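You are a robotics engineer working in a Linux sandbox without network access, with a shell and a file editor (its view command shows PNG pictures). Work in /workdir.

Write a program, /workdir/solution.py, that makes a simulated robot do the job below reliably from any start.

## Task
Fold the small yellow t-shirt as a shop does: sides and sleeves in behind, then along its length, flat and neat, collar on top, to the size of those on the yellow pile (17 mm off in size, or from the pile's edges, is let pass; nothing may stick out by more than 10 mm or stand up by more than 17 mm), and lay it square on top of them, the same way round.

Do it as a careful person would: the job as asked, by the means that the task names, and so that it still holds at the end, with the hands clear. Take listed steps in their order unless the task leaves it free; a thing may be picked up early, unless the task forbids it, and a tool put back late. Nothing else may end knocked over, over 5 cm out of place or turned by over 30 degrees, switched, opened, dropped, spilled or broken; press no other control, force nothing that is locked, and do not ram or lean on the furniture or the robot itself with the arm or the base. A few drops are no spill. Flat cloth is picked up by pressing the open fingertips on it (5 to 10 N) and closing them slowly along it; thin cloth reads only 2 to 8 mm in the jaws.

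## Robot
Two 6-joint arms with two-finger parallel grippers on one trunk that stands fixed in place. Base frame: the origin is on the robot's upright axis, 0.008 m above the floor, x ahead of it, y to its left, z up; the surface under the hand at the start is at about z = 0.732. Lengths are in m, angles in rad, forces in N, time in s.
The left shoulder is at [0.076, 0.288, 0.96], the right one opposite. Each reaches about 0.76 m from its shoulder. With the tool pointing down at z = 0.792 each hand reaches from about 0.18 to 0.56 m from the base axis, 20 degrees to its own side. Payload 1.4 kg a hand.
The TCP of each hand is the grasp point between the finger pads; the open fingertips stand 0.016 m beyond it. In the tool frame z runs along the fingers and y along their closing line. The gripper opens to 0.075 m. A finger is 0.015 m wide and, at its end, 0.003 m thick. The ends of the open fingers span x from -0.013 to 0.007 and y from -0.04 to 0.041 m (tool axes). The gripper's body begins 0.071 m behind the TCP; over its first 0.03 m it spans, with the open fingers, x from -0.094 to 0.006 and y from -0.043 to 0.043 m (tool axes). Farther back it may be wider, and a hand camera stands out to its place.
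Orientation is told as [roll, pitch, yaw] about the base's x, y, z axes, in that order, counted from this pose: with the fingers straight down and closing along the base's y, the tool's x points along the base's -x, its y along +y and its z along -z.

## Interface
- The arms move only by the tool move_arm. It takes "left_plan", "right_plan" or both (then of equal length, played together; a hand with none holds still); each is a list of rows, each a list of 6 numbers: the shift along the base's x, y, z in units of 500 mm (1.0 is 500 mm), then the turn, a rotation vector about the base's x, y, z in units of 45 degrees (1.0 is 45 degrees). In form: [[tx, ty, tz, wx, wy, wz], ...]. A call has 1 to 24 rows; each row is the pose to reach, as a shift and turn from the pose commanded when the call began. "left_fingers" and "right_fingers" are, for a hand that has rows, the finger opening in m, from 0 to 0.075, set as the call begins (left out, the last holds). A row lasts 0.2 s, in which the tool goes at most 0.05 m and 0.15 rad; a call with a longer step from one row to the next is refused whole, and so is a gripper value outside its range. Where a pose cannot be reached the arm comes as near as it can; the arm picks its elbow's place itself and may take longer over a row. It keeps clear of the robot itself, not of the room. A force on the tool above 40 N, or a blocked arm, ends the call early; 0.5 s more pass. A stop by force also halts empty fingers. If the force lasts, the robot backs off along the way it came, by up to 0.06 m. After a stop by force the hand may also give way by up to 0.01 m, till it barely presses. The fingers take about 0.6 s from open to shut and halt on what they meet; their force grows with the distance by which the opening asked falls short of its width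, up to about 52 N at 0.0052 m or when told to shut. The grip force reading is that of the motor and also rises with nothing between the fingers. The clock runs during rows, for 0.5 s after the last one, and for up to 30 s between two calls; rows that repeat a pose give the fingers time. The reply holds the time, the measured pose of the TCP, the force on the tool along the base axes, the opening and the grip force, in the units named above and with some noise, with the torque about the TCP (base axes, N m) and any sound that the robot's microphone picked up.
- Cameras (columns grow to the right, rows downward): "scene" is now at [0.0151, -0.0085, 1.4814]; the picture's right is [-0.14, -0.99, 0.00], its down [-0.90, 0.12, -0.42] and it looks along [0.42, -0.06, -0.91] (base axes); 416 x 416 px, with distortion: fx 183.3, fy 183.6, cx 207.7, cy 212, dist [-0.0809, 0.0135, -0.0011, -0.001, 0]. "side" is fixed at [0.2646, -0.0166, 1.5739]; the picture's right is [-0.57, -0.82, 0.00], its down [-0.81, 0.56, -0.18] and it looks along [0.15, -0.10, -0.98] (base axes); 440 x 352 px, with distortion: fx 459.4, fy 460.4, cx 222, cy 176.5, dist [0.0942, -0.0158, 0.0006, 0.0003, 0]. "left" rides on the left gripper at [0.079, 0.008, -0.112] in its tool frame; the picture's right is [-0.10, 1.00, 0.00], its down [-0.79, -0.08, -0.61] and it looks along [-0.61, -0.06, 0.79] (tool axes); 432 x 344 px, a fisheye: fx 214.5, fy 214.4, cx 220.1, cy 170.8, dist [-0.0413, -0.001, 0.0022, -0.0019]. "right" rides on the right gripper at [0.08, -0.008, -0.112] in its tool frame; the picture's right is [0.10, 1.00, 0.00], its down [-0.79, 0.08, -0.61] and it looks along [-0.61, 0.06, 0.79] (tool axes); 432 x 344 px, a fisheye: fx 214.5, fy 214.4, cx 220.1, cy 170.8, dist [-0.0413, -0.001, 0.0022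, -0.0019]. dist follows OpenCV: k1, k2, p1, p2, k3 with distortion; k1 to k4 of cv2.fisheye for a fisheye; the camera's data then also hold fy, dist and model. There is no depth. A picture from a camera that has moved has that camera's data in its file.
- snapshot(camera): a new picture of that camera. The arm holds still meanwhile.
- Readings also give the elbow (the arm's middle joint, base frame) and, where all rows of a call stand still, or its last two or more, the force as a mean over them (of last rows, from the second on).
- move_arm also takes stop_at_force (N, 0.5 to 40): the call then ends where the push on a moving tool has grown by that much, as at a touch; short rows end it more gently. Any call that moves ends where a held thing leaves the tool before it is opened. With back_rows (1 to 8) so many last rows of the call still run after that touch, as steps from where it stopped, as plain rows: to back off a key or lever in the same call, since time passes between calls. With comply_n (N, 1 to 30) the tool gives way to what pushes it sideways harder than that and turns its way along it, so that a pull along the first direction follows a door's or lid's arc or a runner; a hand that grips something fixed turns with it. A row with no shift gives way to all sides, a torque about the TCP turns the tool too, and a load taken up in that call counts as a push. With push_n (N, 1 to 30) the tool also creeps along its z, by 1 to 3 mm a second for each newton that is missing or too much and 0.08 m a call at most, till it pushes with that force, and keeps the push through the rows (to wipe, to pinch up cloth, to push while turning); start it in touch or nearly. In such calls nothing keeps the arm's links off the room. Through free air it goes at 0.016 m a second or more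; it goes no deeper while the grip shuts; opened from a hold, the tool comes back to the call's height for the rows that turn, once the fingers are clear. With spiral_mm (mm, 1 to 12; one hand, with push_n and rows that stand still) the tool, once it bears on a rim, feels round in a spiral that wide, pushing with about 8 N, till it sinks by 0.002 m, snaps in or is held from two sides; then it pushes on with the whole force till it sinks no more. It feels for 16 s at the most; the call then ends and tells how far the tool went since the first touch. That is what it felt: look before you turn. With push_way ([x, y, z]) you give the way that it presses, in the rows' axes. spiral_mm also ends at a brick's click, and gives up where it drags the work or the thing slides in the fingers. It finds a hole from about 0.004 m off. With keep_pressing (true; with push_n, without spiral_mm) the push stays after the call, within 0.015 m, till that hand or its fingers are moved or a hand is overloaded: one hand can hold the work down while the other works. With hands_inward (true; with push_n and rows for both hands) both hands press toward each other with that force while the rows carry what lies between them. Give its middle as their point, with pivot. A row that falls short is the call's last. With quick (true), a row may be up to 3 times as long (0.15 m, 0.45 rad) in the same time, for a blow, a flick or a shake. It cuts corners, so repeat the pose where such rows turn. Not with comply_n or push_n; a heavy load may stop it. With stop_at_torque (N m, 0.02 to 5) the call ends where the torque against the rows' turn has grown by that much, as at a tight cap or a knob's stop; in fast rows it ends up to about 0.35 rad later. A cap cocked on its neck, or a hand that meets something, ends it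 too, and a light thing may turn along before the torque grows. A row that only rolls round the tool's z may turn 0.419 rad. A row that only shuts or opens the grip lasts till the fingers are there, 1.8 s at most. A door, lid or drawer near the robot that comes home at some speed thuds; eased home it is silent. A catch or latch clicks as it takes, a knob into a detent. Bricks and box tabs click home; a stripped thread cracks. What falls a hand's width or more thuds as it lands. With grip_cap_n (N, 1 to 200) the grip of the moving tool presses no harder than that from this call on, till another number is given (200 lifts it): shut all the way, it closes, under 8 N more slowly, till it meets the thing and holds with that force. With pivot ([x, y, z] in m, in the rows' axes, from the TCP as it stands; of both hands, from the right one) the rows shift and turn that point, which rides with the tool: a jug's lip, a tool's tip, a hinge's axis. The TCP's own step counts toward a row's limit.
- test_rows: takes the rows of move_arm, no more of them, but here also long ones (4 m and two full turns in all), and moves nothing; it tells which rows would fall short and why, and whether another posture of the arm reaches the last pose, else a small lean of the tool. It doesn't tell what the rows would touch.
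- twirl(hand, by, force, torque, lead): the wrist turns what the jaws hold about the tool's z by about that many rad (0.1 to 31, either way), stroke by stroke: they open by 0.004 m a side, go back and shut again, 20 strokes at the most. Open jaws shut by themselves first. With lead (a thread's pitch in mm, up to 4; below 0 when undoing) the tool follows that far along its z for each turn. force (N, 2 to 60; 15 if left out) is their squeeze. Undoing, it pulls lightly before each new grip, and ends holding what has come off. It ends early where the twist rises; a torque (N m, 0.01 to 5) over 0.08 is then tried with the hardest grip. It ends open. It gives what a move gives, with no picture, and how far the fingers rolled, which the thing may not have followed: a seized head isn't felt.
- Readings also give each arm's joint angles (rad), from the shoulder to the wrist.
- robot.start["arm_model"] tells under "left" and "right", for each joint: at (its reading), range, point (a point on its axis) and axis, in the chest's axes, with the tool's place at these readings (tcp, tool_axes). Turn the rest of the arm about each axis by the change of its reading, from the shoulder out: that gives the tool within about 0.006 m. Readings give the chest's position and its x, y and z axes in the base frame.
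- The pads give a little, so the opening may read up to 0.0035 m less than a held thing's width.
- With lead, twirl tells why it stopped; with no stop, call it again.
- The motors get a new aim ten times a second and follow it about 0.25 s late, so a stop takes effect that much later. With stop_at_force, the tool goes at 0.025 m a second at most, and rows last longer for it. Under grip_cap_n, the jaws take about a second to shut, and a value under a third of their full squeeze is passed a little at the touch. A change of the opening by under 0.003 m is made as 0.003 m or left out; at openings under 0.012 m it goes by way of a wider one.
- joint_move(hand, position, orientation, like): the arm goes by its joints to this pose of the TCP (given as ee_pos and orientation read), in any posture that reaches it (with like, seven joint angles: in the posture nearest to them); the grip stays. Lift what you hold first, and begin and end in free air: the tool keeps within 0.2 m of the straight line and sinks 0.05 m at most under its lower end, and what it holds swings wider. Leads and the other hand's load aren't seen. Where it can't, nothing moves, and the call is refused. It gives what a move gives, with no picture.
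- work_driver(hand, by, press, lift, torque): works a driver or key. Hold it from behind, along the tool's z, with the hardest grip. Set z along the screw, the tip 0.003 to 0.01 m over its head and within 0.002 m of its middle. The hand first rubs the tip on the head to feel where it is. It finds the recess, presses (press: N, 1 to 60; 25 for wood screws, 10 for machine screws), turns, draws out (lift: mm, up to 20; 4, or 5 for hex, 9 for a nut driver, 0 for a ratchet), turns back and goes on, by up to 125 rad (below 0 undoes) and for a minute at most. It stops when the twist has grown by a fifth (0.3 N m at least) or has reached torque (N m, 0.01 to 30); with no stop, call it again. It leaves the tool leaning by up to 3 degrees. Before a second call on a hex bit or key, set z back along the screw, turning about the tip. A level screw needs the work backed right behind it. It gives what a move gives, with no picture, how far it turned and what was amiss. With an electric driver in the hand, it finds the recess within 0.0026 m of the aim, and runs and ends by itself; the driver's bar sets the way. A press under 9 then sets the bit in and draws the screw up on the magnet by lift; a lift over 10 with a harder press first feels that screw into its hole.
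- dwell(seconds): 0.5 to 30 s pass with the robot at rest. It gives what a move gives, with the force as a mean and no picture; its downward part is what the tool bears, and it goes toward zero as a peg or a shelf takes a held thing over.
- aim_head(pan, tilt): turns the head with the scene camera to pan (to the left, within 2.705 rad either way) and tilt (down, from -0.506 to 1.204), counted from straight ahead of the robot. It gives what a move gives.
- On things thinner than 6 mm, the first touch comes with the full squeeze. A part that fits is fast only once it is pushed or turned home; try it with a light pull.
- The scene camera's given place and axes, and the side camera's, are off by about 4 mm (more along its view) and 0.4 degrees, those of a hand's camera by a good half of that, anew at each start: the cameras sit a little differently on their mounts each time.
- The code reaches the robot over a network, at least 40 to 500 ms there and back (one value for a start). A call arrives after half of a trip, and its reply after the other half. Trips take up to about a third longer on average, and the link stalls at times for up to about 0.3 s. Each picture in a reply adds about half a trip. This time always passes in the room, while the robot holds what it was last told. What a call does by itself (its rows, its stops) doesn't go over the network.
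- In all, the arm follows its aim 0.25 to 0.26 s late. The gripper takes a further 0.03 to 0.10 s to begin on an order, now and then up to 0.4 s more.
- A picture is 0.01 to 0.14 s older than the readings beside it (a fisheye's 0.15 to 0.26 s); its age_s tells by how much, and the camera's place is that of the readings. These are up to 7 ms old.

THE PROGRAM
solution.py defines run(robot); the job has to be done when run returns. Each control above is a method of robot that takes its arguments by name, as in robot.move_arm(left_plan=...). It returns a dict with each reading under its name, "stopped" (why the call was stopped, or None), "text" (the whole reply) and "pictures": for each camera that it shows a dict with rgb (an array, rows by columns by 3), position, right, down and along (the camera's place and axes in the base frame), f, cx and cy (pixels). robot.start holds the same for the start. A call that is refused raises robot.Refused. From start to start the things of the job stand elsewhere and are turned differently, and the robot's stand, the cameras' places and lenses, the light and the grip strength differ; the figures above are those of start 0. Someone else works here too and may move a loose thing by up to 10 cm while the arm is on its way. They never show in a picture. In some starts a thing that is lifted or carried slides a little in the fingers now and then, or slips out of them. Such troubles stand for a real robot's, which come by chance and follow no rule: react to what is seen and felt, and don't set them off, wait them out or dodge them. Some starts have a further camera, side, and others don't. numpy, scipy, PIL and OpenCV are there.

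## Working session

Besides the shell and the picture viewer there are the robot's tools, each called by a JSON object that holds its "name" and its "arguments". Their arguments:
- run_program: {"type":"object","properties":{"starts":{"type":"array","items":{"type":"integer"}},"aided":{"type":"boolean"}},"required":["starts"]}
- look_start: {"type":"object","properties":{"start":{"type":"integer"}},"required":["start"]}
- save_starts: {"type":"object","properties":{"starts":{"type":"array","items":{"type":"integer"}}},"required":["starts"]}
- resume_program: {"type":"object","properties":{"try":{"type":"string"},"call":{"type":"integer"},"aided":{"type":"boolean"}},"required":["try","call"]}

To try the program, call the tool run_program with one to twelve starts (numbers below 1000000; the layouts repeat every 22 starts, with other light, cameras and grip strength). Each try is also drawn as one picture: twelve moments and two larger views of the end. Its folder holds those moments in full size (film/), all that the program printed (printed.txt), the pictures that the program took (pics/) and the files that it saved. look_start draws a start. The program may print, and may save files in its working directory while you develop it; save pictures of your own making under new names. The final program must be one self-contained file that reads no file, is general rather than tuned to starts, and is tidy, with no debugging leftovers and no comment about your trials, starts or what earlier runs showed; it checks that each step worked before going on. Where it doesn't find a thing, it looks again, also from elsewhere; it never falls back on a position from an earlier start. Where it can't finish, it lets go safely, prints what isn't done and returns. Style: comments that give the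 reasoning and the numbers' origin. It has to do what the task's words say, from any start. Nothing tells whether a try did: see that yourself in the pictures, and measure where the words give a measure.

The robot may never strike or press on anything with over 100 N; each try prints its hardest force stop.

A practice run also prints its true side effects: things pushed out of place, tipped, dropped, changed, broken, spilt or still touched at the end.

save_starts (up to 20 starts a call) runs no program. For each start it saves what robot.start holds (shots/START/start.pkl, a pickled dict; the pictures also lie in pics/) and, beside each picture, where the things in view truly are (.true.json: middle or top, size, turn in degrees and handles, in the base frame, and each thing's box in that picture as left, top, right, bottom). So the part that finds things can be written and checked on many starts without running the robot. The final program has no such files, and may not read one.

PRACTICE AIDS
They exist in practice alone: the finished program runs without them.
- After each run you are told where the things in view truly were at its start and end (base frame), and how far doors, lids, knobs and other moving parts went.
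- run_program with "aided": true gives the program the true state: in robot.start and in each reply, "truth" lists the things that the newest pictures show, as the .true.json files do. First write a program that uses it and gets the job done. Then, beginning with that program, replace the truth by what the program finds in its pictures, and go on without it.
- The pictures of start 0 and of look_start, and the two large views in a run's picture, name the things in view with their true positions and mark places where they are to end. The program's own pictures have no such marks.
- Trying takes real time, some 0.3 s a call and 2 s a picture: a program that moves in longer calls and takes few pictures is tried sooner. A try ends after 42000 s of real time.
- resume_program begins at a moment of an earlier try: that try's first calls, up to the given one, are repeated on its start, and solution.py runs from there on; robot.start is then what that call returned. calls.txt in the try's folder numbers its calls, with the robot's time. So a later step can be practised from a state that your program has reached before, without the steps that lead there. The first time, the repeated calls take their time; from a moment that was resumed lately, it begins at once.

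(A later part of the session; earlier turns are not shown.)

{"name": "run_program", "arguments": {"starts": [35,32,29,13,10,7,776767,517054,28,36,22,34], "aided": true}}

```text
start 35: the program ran to its end; ended at 107 s after 60 calls; force stops 0; side effects: none; picture: runs/075_start35/film.png
truly, at the start (base frame, m): small yellow t-shirt middle [0.483, -0.062, 0.75], its own corners (two of the hem, then the upper outer ends) [[0.211, -0.15, 0.749], [0.313, 0.167, 0.749], [0.669, 0.144, 0.75], [0.515, -0.337, 0.75]], the middle of its top edge [0.676, -0.124, 0.749], 100% lying open; folded yellow t-shirt middle [0.396, -0.555, 0.778], turned -128.0 degrees; folded yellow t-shirt middle [0.405, -0.553, 0.757], turned -131.0 degrees
truly, at the end (base frame, m): small yellow t-shirt middle [0.468, -0.04, 0.755], its own corners (two of the hem, then the upper outer ends) [[0.244, -0.007, 0.754], [0.278, 0.085, 0.753], [0.561, -0.135, 0.772], [0.598, -0.04, 0.765]], the middle of its top edge [0.655, -0.1, 0.749], 50% lying open; folded yellow t-shirt middle [0.396, -0.555, 0.778], turned -128.0 degrees; folded yellow t-shirt middle [0.405, -0.553, 0.757], turned -131.0 degrees

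start 32: the program ran to its end; ended at 93 s after 60 calls; force stops 0; side effects: none; picture: runs/075_start32/film.png
truly, at the start (base frame, m): small yellow t-shirt middle [0.538, 0.174, 0.74], its own corners (two of the hem, then the upper outer ends) [[0.399, -0.075, 0.74], [0.258, 0.227, 0.74], [0.535, 0.451, 0.741], [0.749, -0.007, 0.741]], the middle of its top edge [0.722, 0.259, 0.74], 100% lying open; folded yellow t-shirt middle [0.432, -0.294, 0.769], turned -81.0 degrees; folded yellow t-shirt middle [0.441, -0.29, 0.748], turned -83.0 degrees
truly, at the end (base frame, m): small yellow t-shirt middle [0.467, 0.295, 0.746], its own corners (two of the hem, then the upper outer ends) [[0.283, 0.154, 0.745], [0.241, 0.242, 0.746], [0.598, 0.288, 0.762], [0.553, 0.394, 0.745]], the middle of its top edge [0.647, 0.379, 0.74], 50% lying open

start 29: the program ran to its end; ended at 106 s after 63 calls; force stops 0; side effects: none; picture: runs/075_start29/film.png
truly, at the start (base frame, m): small yellow t-shirt middle [0.46, 0.137, 0.738], its own corners (two of the hem, then the upper outer ends) [[0.234, -0.038, 0.738], [0.221, 0.295, 0.738], [0.564, 0.394, 0.739], [0.584, -0.11, 0.739]], the middle of its top edge [0.662, 0.145, 0.738], 100% lying open; folded yellow t-shirt middle [0.431, -0.325, 0.767], turned -55.0 degrees; folded yellow t-shirt middle [0.437, -0.315, 0.746], turned -57.0 degrees
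truly, at the end (base frame, m): small yellow t-shirt middle [0.445, 0.151, 0.744], its own corners (two of the hem, then the upper outer ends) [[0.221, 0.093, 0.743], [0.218, 0.193, 0.743], [0.563, 0.093, 0.759], [0.572, 0.194, 0.753]], the middle of its top edge [0.644, 0.161, 0.738], 50% lying open

start 13: the program ran to its end; ended at 102 s after 58 calls; force stops 0; side effects: none; picture: runs/075_start13/film.png
truly, at the start (base frame, m): small yellow t-shirt middle [0.483, -0.062, 0.75], its own corners (two of the hem, then the upper outer ends) [[0.211, -0.15, 0.75], [0.313, 0.167, 0.75], [0.669, 0.144, 0.751], [0.515, -0.337, 0.751]], the middle of its top edge [0.676, -0.124, 0.75], 100% lying open; folded yellow t-shirt middle [0.396, -0.555, 0.779], turned -128.0 degrees; folded yellow t-shirt middle [0.405, -0.553, 0.758], turned -131.0 degrees
truly, at the end (base frame, m): small yellow t-shirt middle [0.469, -0.038, 0.755], its own corners (two of the hem, then the upper outer ends) [[0.242, 0.007, 0.756], [0.274, 0.073, 0.754], [0.571, -0.131, 0.764], [0.593, -0.031, 0.765]], the middle of its top edge [0.656, -0.099, 0.75], 50% lying open; folded yellow t-shirt middle [0.396, -0.555, 0.779], turned -128.0 degrees; folded yellow t-shirt middle [0.405, -0.553, 0.758], turned -131.0 degrees

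start 10: the program ran to its end; ended at 126 s after 60 calls; force stops 0; side effects: none; picture: runs/075_start10/film.png
truly, at the start (base frame, m): small yellow t-shirt middle [0.538, 0.174, 0.741], its own corners (two of the hem, then the upper outer ends) [[0.399, -0.075, 0.74], [0.258, 0.227, 0.741], [0.535, 0.451, 0.741], [0.749, -0.006, 0.741]], the middle of its top edge [0.722, 0.26, 0.74], 100% lying open; folded yellow t-shirt middle [0.432, -0.294, 0.77], turned -81.0 degrees; folded yellow t-shirt middle [0.441, -0.29, 0.748], turned -83.0 degrees
truly, at the end (base frame, m): small yellow t-shirt middle [0.467, 0.296, 0.746], its own corners (two of the hem, then the upper outer ends) [[0.292, 0.149, 0.745], [0.24, 0.255, 0.745], [0.601, 0.287, 0.763], [0.546, 0.402, 0.75]], the middle of its top edge [0.648, 0.376, 0.74], 50% lying open

start 7: the program ran to its end; ended at 95 s after 61 calls; force stops 0; side effects: none; picture: runs/075_start7/film.png
truly, at the start (base frame, m): small yellow t-shirt middle [0.46, 0.137, 0.745], its own corners (two of the hem, then the upper outer ends) [[0.234, -0.038, 0.745], [0.221, 0.295, 0.745], [0.564, 0.394, 0.746], [0.584, -0.11, 0.746]], the middle of its top edge [0.662, 0.145, 0.745], 100% lying open; folded yellow t-shirt middle [0.431, -0.325, 0.774], turned -55.0 degrees; folded yellow t-shirt middle [0.437, -0.315, 0.753], turned -57.0 degrees
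truly, at the end (base frame, m): small yellow t-shirt middle [0.446, 0.156, 0.751], its own corners (two of the hem, then the upper outer ends) [[0.226, 0.075, 0.75], [0.218, 0.191, 0.75], [0.564, 0.1, 0.77], [0.555, 0.224, 0.753]], the middle of its top edge [0.645, 0.168, 0.745], 50% lying open

start 776767: the program ran to its end; ended at 142 s after 102 calls; force stops 0; side effects: none; picture: runs/075_start776767/film.png
truly, at the start (base frame, m): small yellow t-shirt middle [0.483, -0.062, 0.734], its own corners (two of the hem, then the upper outer ends) [[0.211, -0.15, 0.733], [0.313, 0.167, 0.734], [0.669, 0.144, 0.734], [0.515, -0.337, 0.734]], the middle of its top edge [0.676, -0.124, 0.733], 100% lying open; folded yellow t-shirt middle [0.396, -0.555, 0.763], turned -128.0 degrees; folded yellow t-shirt middle [0.405, -0.553, 0.742], turned -131.0 degrees
truly, at the end (base frame, m): small yellow t-shirt middle [0.469, -0.042, 0.739], its own corners (two of the hem, then the upper outer ends) [[0.238, -0.002, 0.739], [0.29, 0.091, 0.746], [0.571, -0.14, 0.75], [0.596, -0.04, 0.748]], the middle of its top edge [0.655, -0.102, 0.733], 50% lying open; folded yellow t-shirt middle [0.396, -0.555, 0.763], turned -128.0 degrees; folded yellow t-shirt middle [0.405, -0.553, 0.742], turned -131.0 degrees

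start 517054: the program ran to its end; ended at 160 s after 103 calls; force stops 0; side effects: none; picture: runs/075_start517054/film.png
truly, at the start (base frame, m): small yellow t-shirt middle [0.538, 0.174, 0.733], its own corners (two of the hem, then the upper outer ends) [[0.399, -0.075, 0.733], [0.258, 0.227, 0.733], [0.535, 0.451, 0.734], [0.749, -0.006, 0.734]], the middle of its top edge [0.722, 0.26, 0.733], 100% lying open; folded yellow t-shirt middle [0.432, -0.294, 0.762], turned -81.0 degrees; folded yellow t-shirt middle [0.441, -0.29, 0.741], turned -83.0 degrees
truly, at the end (base frame, m): small yellow t-shirt middle [0.465, 0.217, 0.738], its own corners (two of the hem, then the upper outer ends) [[0.261, 0.111, 0.738], [0.237, 0.218, 0.737], [0.593, 0.179, 0.757], [0.563, 0.291, 0.75]], the middle of its top edge [0.658, 0.264, 0.733], 49% lying open

start 28: the program ran to its end; ended at 106 s after 64 calls; force stops 0; side effects: none; picture: runs/075_start28/film.png
truly, at the start (base frame, m): small yellow t-shirt middle [0.57, 0.146, 0.752], its own corners (two of the hem, then the upper outer ends) [[0.367, -0.055, 0.751], [0.315, 0.274, 0.751], [0.643, 0.413, 0.752], [0.722, -0.085, 0.752]], the middle of its top edge [0.77, 0.178, 0.751], 100% lying open
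truly, at the end (base frame, m): small yellow t-shirt middle [0.484, 0.229, 0.757], its own corners (two of the hem, then the upper outer ends) [[0.262, 0.157, 0.757], [0.255, 0.252, 0.756], [0.607, 0.182, 0.776], [0.596, 0.291, 0.765]], the middle of its top edge [0.68, 0.261, 0.751], 48% lying open

start 36: the program ran to its end; ended at 103 s after 60 calls; force stops 0; side effects: none; picture: runs/075_start36/film.png
truly, at the start (base frame, m): small yellow t-shirt middle [0.523, -0.033, 0.739], its own corners (two of the hem, then the upper outer ends) [[0.318, -0.232, 0.739], [0.269, 0.098, 0.739], [0.599, 0.233, 0.74], [0.673, -0.266, 0.74]], the middle of its top edge [0.723, -0.003, 0.739], 100% lying open; folded yellow t-shirt middle [0.543, -0.463, 0.768], turned -81.0 degrees; folded yellow t-shirt middle [0.554, -0.451, 0.747], turned -84.0 degrees
truly, at the end (base frame, m): small yellow t-shirt middle [0.492, 0.005, 0.744], its own corners (two of the hem, then the upper outer ends) [[0.266, -0.035, 0.744], [0.261, 0.037, 0.745], [0.61, -0.057, 0.763], [0.615, 0.05, 0.754]], the middle of its top edge [0.689, 0.018, 0.739], 50% lying open

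start 22: the program ran to its end; ended at 89 s after 58 calls; force stops 0; side effects: none; picture: runs/075_start22/film.png
truly, at the start (base frame, m): small yellow t-shirt middle [0.489, -0.038, 0.735], its own corners (two of the hem, then the upper outer ends) [[0.285, -0.237, 0.734], [0.235, 0.092, 0.734], [0.564, 0.229, 0.735], [0.641, -0.27, 0.735]], the middle of its top edge [0.689, -0.007, 0.734], 100% lying open; folded yellow t-shirt middle [0.349, -0.512, 0.763], turned -117.0 degrees; folded yellow t-shirt middle [0.358, -0.51, 0.742], turned -119.0 degrees
truly, at the end (base frame, m): small yellow t-shirt middle [0.472, -0.021, 0.74], its own corners (two of the hem, then the upper outer ends) [[0.249, -0.086, 0.74], [0.242, -0.024, 0.74], [0.594, -0.069, 0.756], [0.591, 0.017, 0.748]], the middle of its top edge [0.669, 0.009, 0.734], 50% lying open; folded yellow t-shirt middle [0.349, -0.512, 0.763], turned -117.0 degrees; folded yellow t-shirt middle [0.358, -0.51, 0.742], turned -119.0 degrees

start 34: the program ran to its end; ended at 99 s after 57 calls; force stops 0; side effects: none; picture: runs/075_start34/film.png
truly, at the start (base frame, m): small yellow t-shirt middle [0.52, -0.101, 0.738], its own corners (two of the hem, then the upper outer ends) [[0.285, -0.263, 0.737], [0.292, 0.07, 0.738], [0.64, 0.149, 0.739], [0.629, -0.355, 0.738]], the middle of its top edge [0.723, -0.105, 0.737], 100% lying open; folded yellow t-shirt middle [0.384, -0.537, 0.767], turned -82.0 degrees; folded yellow t-shirt middle [0.394, -0.53, 0.746], turned -85.0 degrees
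truly, at the end (base frame, m): small yellow t-shirt middle [0.455, -0.158, 0.743], its own corners (two of the hem, then the upper outer ends) [[0.226, -0.194, 0.743], [0.231, -0.097, 0.742], [0.567, -0.224, 0.76], [0.579, -0.114, 0.75]], the middle of its top edge [0.655, -0.158, 0.737], 50% lying open; folded yellow t-shirt middle [0.384, -0.537, 0.767], turned -82.0 degrees; folded yellow t-shirt middle [0.394, -0.53, 0.746], turned -85.0 degrees
```

```bash
cd /workdir; ls runs | tail -15; for d in runs/075_start*; do echo == $d; grep -h "RES \(sight\|pinched\|strip\|SAY\|FAIL\)" $d/log.txt | cut -c1-260; done
```

```text
074_start36
074_start43
074_start45
075_start10
075_start13
075_start22
075_start28
075_start29
075_start32
075_start34
075_start35
075_start36
075_start517054
075_start7
075_start776767
== runs/075_start10
RES sight [12 2] 54
RES pinched -1 l 2.5 244 [323 218]
RES sight [3 0] 42
RES pinched 1 l 3.4 244 [323 214]
RES strip [163 172] [84 82 82 86 87] [76 84 85 85 85]
RES FAIL <run_path>.Trouble: experiment ends here | run:1562 fold_length:1652
RES SAY Not done: folding along the length, laying the shirt square on the pile (experiment ends here).
== runs/075_start13
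RES sight [-3 0] 62
RES pinched -1 r 3.1 244 [322 219]
RES sight [-11 -10] 48
RES pinched 1 l 2.9 244 [321 223]
RES strip [165 175] [83 84 83 86 89] [82 83 85 86 87]
RES FAIL <run_path>.Trouble: experiment ends here | run:1562 fold_length:1652
RES SAY Not done: folding along the length, laying the shirt square on the pile (experiment ends here).
== runs/075_start22
RES sight [0 0] 56
RES pinched -1 r 3.2 244 [321 219]
RES sight [-2 1] 58
RES pinched 1 l 3.2 244 [324 218]
RES strip [169 170] [86 85 84 85 87] [84 86 84 86 85]
RES FAIL <run_path>.Trouble: experiment ends here | run:1562 fold_length:1652
RES SAY Not done: folding along the length, laying the shirt square on the pile (experiment ends here).
== runs/075_start28
RES sight [-1 3] 60
RES pinched -1 l 2.9 244 [319 216]
RES sight [2 0] 46
RES pinched 1 l 2.9 244 [321 218]
RES strip [169 171] [88 83 82 86 89] [84 84 85 86 83]
RES FAIL <run_path>.Trouble: experiment ends here | run:1562 fold_length:1652
RES SAY Not done: folding along the length, laying the shirt square on the pile (experiment ends here).
== runs/075_start29
RES sight [2 -4] 60
RES pinched -1 l 2.3 244 [318 216]
RES sight [2 0] 42
RES pinched 1 l 3.0 244 [320 219]
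RES strip [170 170] [88 85 84 85 86] [84 85 85 86 85]
RES FAIL <run_path>.Trouble: experiment ends here | run:1562 fold_length:1652
RES SAY Not done: folding along the length, laying the shirt square on the pile (experiment ends here).
== runs/075_start32
RES sight [10 2] 58
RES pinched -1 l 2.1 244 [318 221]
RES sight [2 1] 46
RES pinched 1 l 3.1 244 [321 217]
RES strip [170 170] [88 84 82 87 88] [84 85 85 83 86]
RES FAIL <run_path>.Trouble: experiment ends here | run:1562 fold_length:1652
RES SAY Not done: folding along the length, laying the shirt square on the pile (experiment ends here).
== runs/075_start34
RES sight [-3 0] 54
RES pinched -1 r 3.1 244 [323 218]
RES sight [1 4] 58
RES pinched 1 r 2.9 244 [319 215]
RES strip [171 170] [86 85 85 85 86] [87 85 84 86 85]
RES FAIL <run_path>.Trouble: experiment ends here | run:1562 fold_length:1652
RES SAY Not done: folding along the length, laying the shirt square on the pile (experiment ends here).
== runs/075_start35
RES sight [-2 0] 56
RES pinched -1 r 3.2 244 [325 213]
RES sight [-9 -10] 48
RES pinched 1 l 2.7 244 [316 225]
RES strip [163 175] [85 82 83 88 90] [79 84 85 87 85]
RES FAIL <run_path>.Trouble: experiment ends here | run:1562 fold_length:1652
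RES SAY Not done: folding along the length, laying the shirt square on the pile (experiment ends here).
== runs/075_start36
RES sight [-3 -2] 60
RES pinched -1 r 3.0 244 [323 219]
RES sight [4 1] 54
RES pinched 1 l 3.0 244 [319 219]
RES strip [177 166] [90 88 79 84 87] [88 86 86 84 83]
RES FAIL <run_path>.Trouble: experiment ends here | run:1562 fold_length:1652
RES SAY Not done: folding along the length, laying the shirt square on the pile (experiment ends here).
== runs/075_start517054
RES sight [14 -3] 54
RES pinched -1 l 2.7 244 [317 219]
RES sight [1 0] 50
RES pinched 1 l 3.1 244 [320 219]
RES strip [168 166] [86 84 81 83 86] [83 84 84 83 83]
RES FAIL <run_path>.Trouble: experiment ends here | run:1562 fold_length:1652
RES SAY Not done: folding along the length, laying the shirt square on the pile (experiment ends here).
== runs/075_start7
RES sight [1 -2] 60
RES pinched -1 l 2.6 244 [317 217]
RES sight [0 3] 48
RES pinched 1 l 2.9 244 [320 216]
RES strip [172 169] [89 85 83 85 87] [84 86 86 85 83]
RES FAIL <run_path>.Trouble: experiment ends here | run:1562 fold_length:1652
RES SAY Not done: folding along the length, laying the shirt square on the pile (experiment ends here).
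== runs/075_start776767
RES sight [-1 0] 58
RES pinched -1 r 2.8 244 [321 218]
RES sight [-10 -10] 48
RES pinched 1 l 2.8 244 [319 224]
RES strip [160 179] [80 84 83 87 92] [80 82 85 87 89]
RES FAIL <run_path>.Trouble: experiment ends here | run:1562 fold_length:1652
RES SAY Not done: folding along the length, laying the shirt square on the pile (experiment ends here).
```

```bash
cd /workdir; ls src dev; wc -l src/*; diff -r src_071 src
```

```text
dev:
base.py
bias.py
calan.py
calan2.py
calan3.py
caltest.py
cam.py
ce.py
clean.py
col.py
colfit.py
crop.py
dbg.py
dr.py
e1.py
e2.py
e3.py
e4.py
e5.py
e6.py
e7.py
e8.py
edge.py
env.py
exp_cuff.py
fan.py
feas.py
feas2.py
fin.py
final.sh
flat.py
fo.py
g.sh
hooks.py
inj.py
kin.py
kin0.py
land.py
last.sh
lay.py
ld.py
low.py
mk.sh
mont.py
new.py
p1.py
p2.py
p3.py
p4.py
pat.py
pf.py
pf2.py
plate.py
pm.py
prof.py
psize.py
rdrag.py
recal.py
s1.py
s10.py
s11.py
s12.py
s13.py
s14.py
s15.py
s16.py
s17.py
s18.py
s19.py
s2.py
s20.py
s21.py
s22.py
s23.py
s24.py
s25.py
s26.py
s27.py
s28.py
s29.py
s3.py
s4.py
s5.py
s6.py
s7.py
s8.py
s9.py
seq.py
sfit.py
snag.py
ssim.py
stack.sh
steer.py
sub.py
sum.sh
t1.py
t2.py
t3.py
tips.py
tmpl.py
top.py
tops.sh
trk.py
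trk2.py
trk3.py
v.py
var_cuff.py
vw.py
w.sh
wide.py
x0.py
x1.py
x2.py
x3.py
x4.py
yaw.py
zoom.py

src:
a_geom.py
b_vision.py
c_rig.py
d_cal.py
e_hand.py
f_fold.py
g_place.py
  152 src/a_geom.py
  323 src/b_vision.py
  174 src/c_rig.py
  143 src/d_cal.py
  185 src/e_hand.py
  289 src/f_fold.py
  309 src/g_place.py
 1575 total
diff -r src_071/e_hand.py src/e_hand.py
45c45
< def pinch(rig, view, over, down, lifted, opening, least=0.0013):
---
> def pinch(rig, over, down, lifted, opening, least=0.0013):
50,51d49
<     if not approach(rig, view, over, opening):
<         return None
diff -r src_071/f_fold.py src/f_fold.py
9c9
< CUFF = np.array([0.311, 0.245])     # held at this point of the cuff, shoulder and side are drawn equally taut
---
> CUFF = np.array([0.309, 0.244])     # held at this point of the cuff, shoulder and side are drawn equally taut
20a21
> SLEEVES = {1: PATTERN[1:7], -1: PATTERN[-7:-1]}         # between the armpit and the shoulder seam
56a58,69
> def sight_cuff(view, shirt, side):
>     """Where a hand's camera sees the cuff of a flat sleeve, as a shift (u, v) from where the head saw it.
> 
>     At far reach or with the wrist much bent, the calibration can leave a hand a centimetre off.
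>     It would then pinch only one layer, which leaves the shoulder too wide.
>     """
>     seen, share = fit_outline(view, SLEEVES[side], shirt, CLOTH_EDGE, (30, 12, 6), height_known=False)
>     shift = shirt.local(seen.at(CUFF[0], side * CUFF[1]))[:2] * [1, side] - CUFF
>     NOTE("sight", shift * 1e3, share * 100)
>     return shift if share > 0.3 and np.linalg.norm(shift) < 0.02 else np.zeros(2)
> 
> 
62,64c75,77
<     # One fingertip comes down 4 mm beyond the cuff, so that the pinch takes both of the sleeve's layers.
<     hand, out, begun = sleeve_hand(rig, shirt, side), sleeve_end(view, shirt, side), 0.0
<     grip = (CUFF[0], out) + (CUFF_OPENING / 2 - 0.004) * np.array([np.sin(SLEEVE_SLANT), -np.cos(SLEEVE_SLANT)])
---
>     # One fingertip comes down 5 mm beyond the cuff, so that the pinch takes both of the sleeve's layers.
>     hand, out, begun, shift = sleeve_hand(rig, shirt, side), sleeve_end(view, shirt, side), 0.0, np.zeros(2)
>     grip = (CUFF[0], out) + (CUFF_OPENING / 2 - 0.005) * np.array([np.sin(SLEEVE_SLANT), -np.cos(SLEEVE_SLANT)])
67,68c80,87
<     touch = pinch(rig, view, *[pose(grip, height, begun, give)
<                                for height, give in ((0.07, FREE), (0.008, LEVEL), (0.02, LOOSE))], CUFF_OPENING)
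---
>     over = pose(grip, 0.07, begun, FREE)
>     if not approach(rig, view, over, CUFF_OPENING):
>         return shirt
>     if out == CUFF[1]:
>         rig.go(pose(grip, 0.02, 0.0, LEVEL), rest=1)
>         shift = sight_cuff(rig.look(hand), shirt, side)
>     down, lifted = pose(grip + shift, 0.008, begun, LEVEL), pose(grip + shift, 0.02, begun, LOOSE)
>     touch = pinch(rig, over, down, lifted, CUFF_OPENING)
74c93
<     held = shirt.local(rig.tip(hand)[0])[:2] * [1, side]
---
>     held = shirt.local(rig.tip(hand)[0])[:2] * [1, side] - shift
80c99
<         over = (1 - np.cos(np.pi * share)) / 2
---
>         way = (1 - np.cos(np.pi * share)) / 2
82c101
<         end = held + [np.interp(over, [0, 0.35, 0.65, 0.9], [0, -0.02, -0.01, 0.013]), 2 * (CREASE - held[1]) * over]
---
>         end = held + [np.interp(way, [0, 0.35, 0.65, 0.9], [0, -0.02, -0.01, 0.013]), 2 * (CREASE - held[1]) * way]
205,207c224,228
<     touch = pinch(rig, strip.view, shoulder_poses(rig, grip, v + 0.02, 0.07, 0, FREE),
<                   shoulder_poses(rig, grip, v, 0.012, 0, LEVEL), shoulder_poses(rig, grip, v, 0.025, 0.05, LOOSE),
<                   SHOULDER_OPENING)
---
>     over, down, lifted = (shoulder_poses(rig, grip, *where)
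>                           for where in ((v + 0.02, 0.07, 0, FREE), (v, 0.012, 0, LEVEL), (v, 0.025, 0.05, LOOSE)))
>     if not approach(rig, strip.view, over, SHOULDER_OPENING):
>         return None
>     touch = pinch(rig, over, down, lifted, SHOULDER_OPENING)
diff -r src_071/g_place.py src/g_place.py
188,189c188,189
<     # Far out the hand has to tilt for reach, and the packet then runs wide of its line by about a centimetre.
<     lead = np.interp(distance("right", rig.pile.at(*grip)), (0.43, 0.46), (0.0, 0.01))
---
>     # Far out the hand has to tilt for reach, and the packet then runs about 5 mm wide of its line.
>     lead = np.interp(distance("right", rig.pile.at(*grip)), (0.43, 0.46), (0.0, 0.005))
231c231,232
<         if pinch(rig, rig.look(), *poses, CORNER_OPENING, 0.0025) is not None:
---
>         if (approach(rig, rig.look(), poses[0], CORNER_OPENING)
>                 and pinch(rig, *poses, CORNER_OPENING, 0.0025) is not None):
```

```bash
cd /workdir; cat dev/final.sh; cat src/a_geom.py src/b_vision.py
```

```text
#!/bin/bash
cd /workdir; cat src/[a-y]_*.py | grep -vE '^\s*(NOTE|TAG)\(' > solution.py; grep -nE 'NOTE|TAG|HEM\(|TRACE|open\(' solution.py; python3 -c "import solution"; python3 -m pyflakes solution.py 2>/dev/null; wc solution.py; awk 'length>120{print FILENAME": "FNR": "length}' solution.py
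"""Fold the yellow t-shirt as a shop does and lay it square on the yellow pile.

The shirt lies face down with its collar away from the robot. The program
1. calibrates its cameras and arms on the flat shirt, and measures the pile;
2. folds each side in, with its sleeve, by carrying that cuff across the back;
3. lays the shoulders back onto the hem with both hands, which brings the front and the collar up;
4. turns the folded shirt (the "packet") the pile's way round and draws it up onto the pile;
5. measures the result from above.
Each step is checked in a picture or by the jaws' opening, and is repeated if it failed.
Lengths are in metres and angles in radians.
"""
import cv2
import numpy as np
from scipy.ndimage import map_coordinates
from scipy.optimize import minimize
from scipy.spatial.transform import Rotation


class Trouble(Exception):
    """A step failed in a way that the program cannot put right."""


# ---------------------------------------------------------------------------
# Geometry and the arms' kinematics
# ---------------------------------------------------------------------------

HANDS = ("left", "right")
SIDE = {"left": 1.0, "right": -1.0}
OTHER = {"left": "right", "right": "left"}
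UP = np.array([0.0, 0.0, 1.0])
DOWN = np.diag([-1.0, 1.0, -1.0])       # the tool's axes at orientation [0, 0, 0]
TIP = np.array([0.001, 0.0, 0.016])     # between the fingers' pointed ends, in tool axes

# Lengths and ranges are those of arm_model, written for the six moving joints:
# swing, shoulder, elbow, wrist pitch, wrist yaw, roll.
UPPER_ARM, FOREARM, WRIST = 0.264, np.array([0.245, 0.0, 0.06]), 0.074
HAND = np.array([0.1663, 0.0, -0.044])
FLANGE = np.array([[0.0, 0.0, 1.0], [0.0, 1.0, 0.0], [-1.0, 0.0, 0.0]])
JOINT_LOW = np.array([-2.5, -1.536, 0.035, -1.536, -1.536, -2.059])
JOINT_HIGH = np.array([2.5, 2.059, 3.054, 1.536, 1.536, 2.059])


def rot_x(a):
    c, s = np.cos(a), np.sin(a)
    return np.array([[1, 0, 0], [0, c, -s], [0, s, c]])


def rot_y(a):
    c, s = np.cos(a), np.sin(a)
    return np.array([[c, 0, s], [0, 1, 0], [-s, 0, c]])


def rot_z(a):
    c, s = np.cos(a), np.sin(a)
    return np.array([[c, -s, 0], [s, c, 0], [0, 0, 1]])


def rot(vector):
    return cv2.Rodrigues(np.asarray(vector, float))[0]


def rot_vector(matrix):
    return Rotation.from_matrix(matrix).as_rotvec()


def unit(v):
    return v / np.linalg.norm(v, axis=-1, keepdims=True).clip(1e-12)


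def wrap(angle):
    return (angle + np.pi) % (2 * np.pi) - np.pi


def box_distance(points, half):
    """Distance from a box of these half sizes round the origin; below 0 inside it."""
    beyond = abs(points) - half
    return np.linalg.norm(beyond.clip(0), axis=-1) + beyond.max(-1).clip(max=0)


def best_fit(misfit, x, outlier=np.inf, rounds=5):
    """Gauss-Newton least squares in which misfits beyond outlier count for little."""
    x = np.array(x, float)
    for _ in range(rounds):
        r = misfit(x)
        slope = np.stack([(misfit(x + step) - r) / 1e-6 for step in 1e-6 * np.eye(len(x))], 1)
        weight = 1 / np.sqrt(1 + (r / outlier) ** 2)
        x = x - np.linalg.lstsq(slope * weight[:, None], r * weight, rcond=1e-6)[0]
    return x, misfit(x)


def shoulder(hand):
    return np.array([0.06, 0.3 * SIDE[hand], 0.96])


def bearing(hand, point):
    x, y, _ = point - shoulder(hand)
    return np.arctan2(y, x)


def distance(hand, point):
    return np.linalg.norm((point - shoulder(hand))[:2])


def by_nearness(point):
    return HANDS if point[1] > 0 else HANDS[::-1]


def forward(hand, q):
    """The arm's joints (shoulder, elbow, wrist pitch, wrist centre), TCP and tool axes."""
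    swing = rot_z(q[0])
    upper = swing @ rot_y(q[1])
    fore = upper @ rot_y(q[2] - np.pi / 2)
    wrist = fore @ rot_y(q[3])
    flange = wrist @ rot_z(q[4]) @ rot_x(q[5])
    joints = shoulder(hand) + np.cumsum(
        [0.02 * swing[:, 0], UPPER_ARM * upper[:, 2], fore @ FOREARM, WRIST * wrist[:, 0]], axis=0)
    return joints, joints[3] + flange @ HAND, flange @ FLANGE


def inverse(hand, tcp, axes):
    """Joint angles for a TCP pose, and the margins (rad) to the arm's limits; below 0: out of reach."""
    flange = axes @ FLANGE.T
    centre = tcp - flange @ HAND - shoulder(hand)
    swing = np.arctan2(centre[1], centre[0])
    m = rot_z(-swing) @ flange
    pitch = np.arctan2(-m[2, 0], m[0, 0])
    out = np.hypot(centre[0], centre[1]) - 0.02 - WRIST * np.cos(pitch)
    up = centre[2] + WRIST * np.sin(pitch)
    fore, span = np.hypot(FOREARM[0], FOREARM[2]), np.hypot(out, up)
    bend = np.arccos(np.clip((span**2 - UPPER_ARM**2 - fore**2) / (2 * UPPER_ARM * fore), -1, 1))
    lift = np.arctan2(out, up) - np.arctan2(fore * np.sin(bend), UPPER_ARM + fore * np.cos(bend))
    elbow = bend + np.arctan2(FOREARM[2], FOREARM[0])
    q = np.array([swing, lift, elbow, pitch - lift - elbow + np.pi / 2,
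                  np.arcsin(np.clip(m[1, 0], -1, 1)), np.arctan2(-m[1, 2], m[1, 1])])
    # A centimetre short of the stretched arm counts like 0.1 rad short of a stop.
    return q, np.concatenate([q - JOINT_LOW, JOINT_HIGH - q, [10 * (UPPER_ARM + fore - span)]])


class Frame:
    """A thing's place on the table: u runs toward its collar, v to the left of that, w up."""

    def __init__(self, x, y, z, yaw):
        self.origin, self.yaw, self.axes = np.array([x, y, z], float), yaw, rot_z(yaw)

    def at(self, u, v, w=0.0):
        return self.origin + np.stack(np.broadcast_arrays(u, v, w), -1) @ self.axes.T

    def local(self, points):
        return (points - self.origin) @ self.axes

    def moved(self, u, v, turn=0.0, w=0.0):
        return Frame(*self.at(u, v, w), self.yaw + turn)


# ---------------------------------------------------------------------------
# Pictures
# ---------------------------------------------------------------------------

# The flat shirt's pattern (u from the hem, v from the middle; measured in a picture
# from above): hem corner, armpit, the cuff's two ends, shoulder seam, collar.
HALF_PATTERN = [(-0.002, 0.167), (0.259, 0.168), (0.247, 0.204), (0.338, 0.262), (0.352, 0.246),
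                (0.393, 0.176), (0.406, 0.149), (0.437, 0.071), (0.451, 0.054), (0.438, 0.031)]
NECK = 0.4345           # u of the neck opening's middle
CLOTH_EDGE = 0.003      # height of the flat shirt's visible edge over the table
# The same for a shirt of the pile, from its middle: fold, side, shoulder, collar.
HALF_FOLDED = [(-0.108, 0.056), (-0.1, 0.083), (-0.061, 0.089), (0.082, 0.0905), (0.09, 0.085),
               (0.096, 0.064), (0.11, 0.049), (0.1, 0.029)]
PILE_EDGE = -0.008      # its rounded sides are widest this far under its top


def mirrored(half, neck):
    return np.array(half + [(neck, 0.0)] + [(u, -v) for u, v in half[::-1]])


PATTERN, FOLDED = mirrored(HALF_PATTERN, NECK), mirrored(HALF_FOLDED, 0.098)
STRIP = mirrored([(0.0, 0.09), (0.43, 0.09)] + HALF_PATTERN[-3:], NECK)     # with both sides folded in


def outline_points(polygon, step=0.008):
    """Points along a clockwise polygon, and its outward normals there."""
    points, normals = [], []
    for a, b in zip(polygon, np.roll(polygon, -1, 0)):
        count = max(1, int(np.linalg.norm(b - a) / step))
        along = unit(b - a)
        points += [a + (b - a) * (k + 0.5) / count for k in range(count)]
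        normals += [(-along[1], along[0])] * count
    return np.array(points), np.array(normals)


class View:
    """A picture, its camera's pose (columns of axes: right, down, along) and its colour classes."""

    def __init__(self, picture):
        self.lens = picture
        self.rgb = np.asarray(picture["rgb"], np.float32)
        self.told = (np.array(picture["position"], float),
                     np.array([picture[k] for k in ("right", "down", "along")], float).T)
        self.pose = self.told
        # Logarithms make the measures blind to brightness; the offset calms dark, grainy pixels.
        red, green, blue = np.moveaxis(np.log(cv2.GaussianBlur(self.rgb, (0, 0), 0.6) + 12), -1, 0)
        self.warmth = red - blue                # cloth about 0.88, wood 0.55, the grey robot and room 0.1
        tint = 2 * green - red - blue           # cloth about 0.63, wood about 0.15
        cloth = self.warmth[(self.warmth > 0.35) & (tint > 0.4)]
        if len(cloth) > 300:                    # the cloth's known colour tells the camera's cast
            self.warmth -= np.median(cloth) - 0.88
        # The black arms can take on a warm cast, but have under half the table's brightness.
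        self.warmth[red < np.median(red[self.warmth > 0.35]) - 0.5] = 0.0
        warm = tint[self.warmth > 0.35]
        cloth, wood = warm[warm > 0.4], warm[warm <= 0.4]
        level = (np.median(cloth) + np.median(wood)) / 2 if min(len(cloth), len(wood)) > 300 else 0.4
        self.yellow = tint - level              # above 0 on yellow cloth

    def project(self, points, pose=None):
        """Pixel (column, row) of each point; far outside the picture where the lens can't see it."""
        position, axes = pose or self.pose
        x, y, z = np.moveaxis((points - position) @ axes, -1, 0)
        k = self.lens["dist"]
        radius = np.hypot(x, y).clip(1e-9)
        angle = np.arctan2(radius, z)
        if self.lens["model"] == "fisheye":
            t = angle**2
            scale = angle * (1 + t * (k[0] + t * (k[1] + t * (k[2] + t * k[3])))) / radius
            col, row, seen = x * scale, y * scale, angle < 1.35
        else:
            a, b = x / z.clip(0.02), y / z.clip(0.02)
            t = a * a + b * b
            scale = 1 + t * (k[0] + t * (k[1] + t * k[4]))
            col = a * scale + 2 * k[2] * a * b + k[3] * (t + 2 * a * a)
            row = b * scale + k[2] * (t + 2 * b * b) + 2 * k[3] * a * b
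            seen = angle < 1.08
        pixels = np.stack([self.lens["f"] * col + self.lens["cx"], self.lens["fy"] * row + self.lens["cy"]], -1)
        return np.where(seen[..., None], pixels, -1e3)

    @staticmethod
    def sample(image, pixels, outside=np.nan):
        return map_coordinates(image, [pixels[..., 1], pixels[..., 0]], order=1, cval=outside)

    def classes(self, points):
        """+1 where a point shows yellow cloth, -1 where it shows the table, 0 where it is hidden."""
        pixels = self.project(points)
        yellow, warm = self.sample(self.yellow, pixels, -1.0), self.sample(self.warmth, pixels, 0.0)
        return np.where(yellow > 0, 1.0, np.where(warm > 0.35, -1.0, 0.0))

    def edges(self, points, normals, reach):
        """Look across a predicted outline, reach pixels each way, for where cloth gives way to table.

        Returns the points that have such an edge, the edge's pixels and its normals in the picture.
        """
        pixels = self.project(points)
        along = self.project(points + 0.001 * np.cross(UP, normals)) - pixels
        across = unit(along[:, ::-1] * [-1, 1])
        across *= np.sign(np.sum((self.project(points + 0.001 * normals) - pixels) * across, 1))[:, None]
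        steps = np.arange(-reach, reach + 0.1, 0.5)
        line = self.sample(self.yellow, pixels[:, None] + steps[:, None] * across[:, None])
        cost = np.where((line[:, :-1] > 0) & (line[:, 1:] <= 0), abs(steps[:-1]), np.inf)
        found = pixels + (steps[cost.argmin(1)] + 0.25)[:, None] * across
        good = np.isfinite(cost.min(1)) & (self.sample(self.warmth, found + 3 * across, 0.0) > 0.35)
        good &= (self.sample(self.yellow, found + 3 * across) < 0) & (self.sample(self.yellow, found - 3 * across) > 0)
        points, found, across = points[good], found[good], across[good]
        # Blur mixes colours linearly, so the share of cloth colour summed across the edge
        # places it to a fraction of a pixel however sharp the camera is.
        steps = np.linspace(-2.5, 2.5, 11)
        line = self.sample(self.rgb @ np.float32([-1, 2, -1]), found[:, None] + steps[:, None] * across[:, None], 0.0)
        share = ((line - line[:, -1:]) / (line[:, :1] - line[:, -1:]).clip(1.0)).clip(-0.2, 1.2)
        return points, found + (0.5 * share.sum(1) - 2.75)[:, None] * across, across

    def trace(self, frame, a, b, height, reach=0.035):
        """The cloth's edge (u, v) within reach of the line from a to b, with the table to that line's left."""
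        share = np.linspace(0, 1, 2 + int(np.linalg.norm(np.subtract(b, a)) / 0.005))[:, None]
        points = frame.at(*(a + share * np.subtract(b, a)).T, height)
        normal = unit(np.cross(UP, points[-1] - points[0]))
        pixels = np.median(np.linalg.norm(self.project(points + reach * normal) - self.project(points), axis=1))
        points, found, across = self.edges(points, np.tile(normal, (len(points), 1)), np.clip(round(pixels), 3, 60))
        for _ in range(2):
            pixels = self.project(points)
            per_metre = np.sum((self.project(points + 0.001 * normal) - pixels) * across, 1) / 0.001
            points = points + (np.sum((found - pixels) * across, 1) / per_metre)[:, None] * normal
        return frame.local(points)[:, :2]


def on_table(frame, polygon, height):
    """A polygon's outline points and normals, laid out in a frame."""
    points, normals = outline_points(polygon)
    return frame.at(*points.T, height), frame.at(*normals.T) - frame.origin


def fit_outline(view, polygon, frame, height, reaches=(8, 4, 3), height_known=True):
    """Shift and turn a frame until the polygon lies on the cloth's edges. Also the share that does."""
    total = len(outline_points(polygon)[0])
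    for reach in reaches:
        points, found, across = view.edges(*on_table(frame, polygon, height), reach)
        if len(points) < 0.2 * total:
            return frame, 0.0
        local = frame.local(points)

        def misfit(x):
            return np.sum((view.project(frame.moved(*x).at(*local.T)) - found) * across, 1)

        x, rest = best_fit(misfit, np.zeros(3 if height_known else 4), outlier=reach / 4)
        frame = frame.moved(*x)
    return frame, np.sum(abs(rest) < reach / 3) / total


def search(view, polygon, guess, height, span=0.15, turn=0.6, cell=0.006):
    """Try a polygon at every place within span of a guess, and every turn within turn; returns the best frame."""
    middle = np.array([(polygon[:, 0].min() + polygon[:, 0].max()) / 2, 0.0])
    half = 5 + int(np.linalg.norm(polygon - middle, axis=1).max() / cell)
    grid = cell * np.arange(-half - int(span / cell), half + int(span / cell) + 1)
    around = Frame(*guess.at(*middle), 0.0)
    seen = view.classes(around.at(grid[:, None], grid, height)).astype(np.float32)
    best = (-np.inf,)
    for yaw in guess.yaw + 0.06 * np.arange(-int(turn / 0.06), int(turn / 0.06) + 1):
        corners = (polygon - middle) @ rot_z(yaw)[:2, :2].T / cell + half
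        inside = cv2.fillPoly(np.zeros((2 * half + 1,) * 2, np.float32), [np.int32(corners[:, ::-1].round())], 1.0)
        # Cloth inside the polygon and table in a rim round it both count for it.
        score = cv2.matchTemplate(seen, 2 * inside - cv2.dilate(inside, np.ones((9, 9))), cv2.TM_CCORR)
        i, j = np.unravel_index(score.argmax(), score.shape)
        best = max(best, (score[i, j], grid[i + half], grid[j + half], wrap(yaw)))
    return around.moved(*best[1:]).moved(-middle[0], 0.0)


def fit_line(along, across):
    """Slope and offset of a straight edge, little swayed by a bulge or a rounded corner."""
    return best_fit(lambda x: np.polyval(x, along) - across, [0.0, np.median(across)], outlier=0.003)[0]


class Piece:
    """The shirt with its sides folded in, as traced in one picture.

    frame lies on its middle line. sides (by hand), near and far hold the (u, v) of its edges in that frame.
    """

    def __init__(self, view, frame, near, far, height):
        for _ in range(2):
            ends = [(near + 0.015, 0.09), (far - 0.035, 0.09)]
            self.sides = {"left": view.trace(frame, *ends, height),
                          "right": view.trace(frame, *np.multiply(ends, [1, -1])[::-1], height)}
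            if min(map(len, self.sides.values())) < 8:
                raise Trouble("the shirt's folded sides can't be made out")
            left, right = (fit_line(*self.sides[hand].T) for hand in HANDS)
            slope, offset = (left + right) / 2
            self.frame, frame = frame, frame.moved(0.0, offset, np.arctan(slope))
        self.view, self.widths = view, np.polyval(left - right, [ends[0][0], ends[1][0]])
        self.near = view.trace(self.frame, (near, -0.07), (near, 0.07), height)
        self.far = view.trace(self.frame, (far - 0.012, 0.08), (far - 0.012, -0.08), height)


def disturbed(before, after, table):
    """Whether cloth has come or gone between two pictures, over more than a blurred edge's width."""
    grid = Frame(0, 0, table, 0).at(np.arange(0.15, 0.85, 0.003)[:, None], np.arange(-0.8, 0.6, 0.003), 0.01)
    same = before.classes(grid) * after.classes(grid)
    changed = np.uint8(same < 0) & cv2.erode(np.uint8(same != 0), np.ones((9, 9)))    # not at an arm's outline
    return cv2.morphologyEx(changed, cv2.MORPH_OPEN, np.ones((4, 4))).sum() > 120


# ---------------------------------------------------------------------------
# Calibration
# ---------------------------------------------------------------------------

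class Calibration:
    """Turns readings into true poses.

    The hands lie up to 2 cm and 6 degrees from where they are read, too much for pinching an edge.
    The flat shirt is a target of known shape that all cameras see, so one fit over a dozen pictures
    ties the head camera, both arms and the table together.
    """

    # Expected size of each error (m, rad). The camera mounts' are from the robot's description.
    HEAD_SPREAD = [0.004, 0.004, 0.006] + [0.007] * 3
    ARM_SPREAD = ([0.0025] * 3 + [0.005] * 3                    # the hand camera's mount
                  + [0.02, 0.005, 0.005, 0.01, 0.02]            # the arm's mount: shift and tilt
                  + [0.01, 0.03, 0.02, 0.07, 0.04, 0.05]        # the joints' zeros
                  + [0.02])                                     # the wrist's sag under the hand

    def __init__(self):
        self.table = 0.738      # "about 0.732", give or take a centimetre: only a first guess
        self.errors = {"scene": np.zeros(6), "left": np.zeros(18), "right": np.zeros(18)}
        self.fingertips = []

    def true_pose(self, hand, tcp, axes, errors=None):
        """Where the TCP and tool axes are when they read so."""
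        e = self.errors[hand] if errors is None else errors
        q = inverse(hand, tcp, axes)[0]
        _, model_tcp, model_axes = forward(hand, q)
        sag = e[17] * np.sin(q[4]) * np.cos(q[1] + q[2] + q[3])
        _, true_tcp, true_axes = forward(hand, q + e[11:17] + [0, 0, 0, 0, sag, 0])
        tilt = rot([e[9], e[10], 0.0])
        true_tcp = shoulder(hand) + e[6:9] + tilt @ (true_tcp - shoulder(hand))
        return tcp + true_tcp - model_tcp, tilt @ true_axes @ model_axes.T @ axes

    def command(self, hand, tip, axes):
        """The TCP pose to command so that the fingertips truly come to this pose."""
        goal = tip - axes @ TIP
        tcp, ask = goal, axes
        for _ in range(3):
            true_tcp, true_axes = self.true_pose(hand, tcp, ask)
            tcp, ask = tcp + goal - true_tcp, ask @ true_axes.T @ axes
        return tcp, rot(rot_vector(ask))

    def camera_pose(self, camera, view, reading, errors=None):
        e = self.errors[camera] if errors is None else errors
        position, axes = view.told
        if camera in HANDS:
            true_tcp, true_axes = self.true_pose(camera, *reading, e)
            turn = true_axes @ reading[1].T
            position, axes = true_tcp + turn @ (position - reading[0]), turn @ axes
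        return position + axes @ e[:3], axes @ rot(e[3:6])

    def note_fingertips(self, hand, view, reading):
        """Find the open fingers' dark ends in their camera's picture: they tell how it sits on the hand."""
        # The points of the two ends that stand highest in the picture, in tool axes.
        ends = reading[0] + np.array([[0.008, -0.0385, 0.0127], [0.008, 0.0385, 0.0127]]) @ reading[1].T
        found = []
        for col, row in view.project(ends, view.told).astype(int) - 16:
            patch = cv2.resize(view.rgb[row:row + 33, col:col + 33, 0], None, fx=4, fy=4, interpolation=cv2.INTER_CUBIC)
            dark = patch < (np.median(patch) + np.percentile(patch, 3)) / 2
            _, labels, stats, _ = cv2.connectedComponentsWithStats(np.uint8(dark))
            rows, cols = np.nonzero(labels == 1 + stats[1:, cv2.CC_STAT_AREA].argmax())
            if rows.min() == 0 or dark.mean() > 0.35:       # something else that is dark lies behind it
                return
            found.append([col + cols[rows < rows.min() + 6].mean() / 4 - 0.375, row + rows.min() / 4 - 0.5])
        self.fingertips.append((hand, view, ends, np.array(found)))

    @staticmethod
    def match(view, shirt):
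        """Move one camera freely until the pattern lies on the shirt; returns the edges found, or None."""
        points, normals = on_table(shirt, PATTERN, CLOTH_EDGE)
        position, axes = view.pose
        rim = np.stack([points - 0.012 * normals, points + 0.012 * normals])
        best = (-np.inf,)
        for a in np.arange(-0.2, 0.21, 0.025):
            for b in np.arange(-0.2, 0.21, 0.025):
                view.pose = position, axes @ rot([a, b, 0.0])
                inner, outer = view.classes(rim)
                best = max(best, (inner.sum() - outer.sum() - 50 * np.hypot(a, b), a, b))

        def pose(x):
            return position + x[:3], axes @ rot(x[3:])

        x = np.array([0, 0, 0, best[1], best[2], 0.0])
        for reach in (16, 12, 8, 5, 3):
            view.pose = pose(x)
            seen, found, across = view.edges(points, normals, reach)
            if len(seen) < 50:
                return None

            def misfit(x):
                return np.append(np.sum((view.project(seen, pose(x)) - found) * across, 1), x[:3] / 0.02)

            x, rest = best_fit(misfit, x, outlier=reach / 4)
        close = abs(rest[:-3]) < 1.5
        return (shirt.local(seen[close]), found[close], across[close]) if close.mean() > 0.75 else None

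    def solve(self, shots, shirt):
        """Fit all errors and the shirt's place to shots of (camera, view, reading, edges)."""
        parts = {"scene": slice(4, 10), "left": slice(10, 28), "right": slice(28, 46)}
        spread = np.array(self.HEAD_SPREAD + 2 * self.ARM_SPREAD)

        def misfit(x):
            frame, rows = Frame(*x[:4]), []
            for camera, view, reading, (local, found, across) in shots:
                pose = self.camera_pose(camera, view, reading, x[parts[camera]])
                # The head is stiff; a hand's pictures also carry the play in its joints.
                weight = 2.0 if camera == "scene" else 0.4
                rows.append(weight * np.sum((view.project(frame.at(*local.T), pose) - found) * across, 1))
            for hand, view, ends, found in self.fingertips:
                e, (position, axes) = x[parts[hand]], view.told
                rows.append((view.project(ends, (position + axes @ e[:3], axes @ rot(e[3:6]))) - found).ravel())
            return np.concatenate(rows + [x[4:] / spread])

        start = np.concatenate([shirt.origin, [shirt.yaw]] + [self.errors[c] for c in parts])
        x, rest = best_fit(misfit, start, rounds=3)
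        self.errors = {camera: x[part] for camera, part in parts.items()}
        self.table = x[2]
        return Frame(*x[:4]), np.sqrt(np.mean(rest**2))
```

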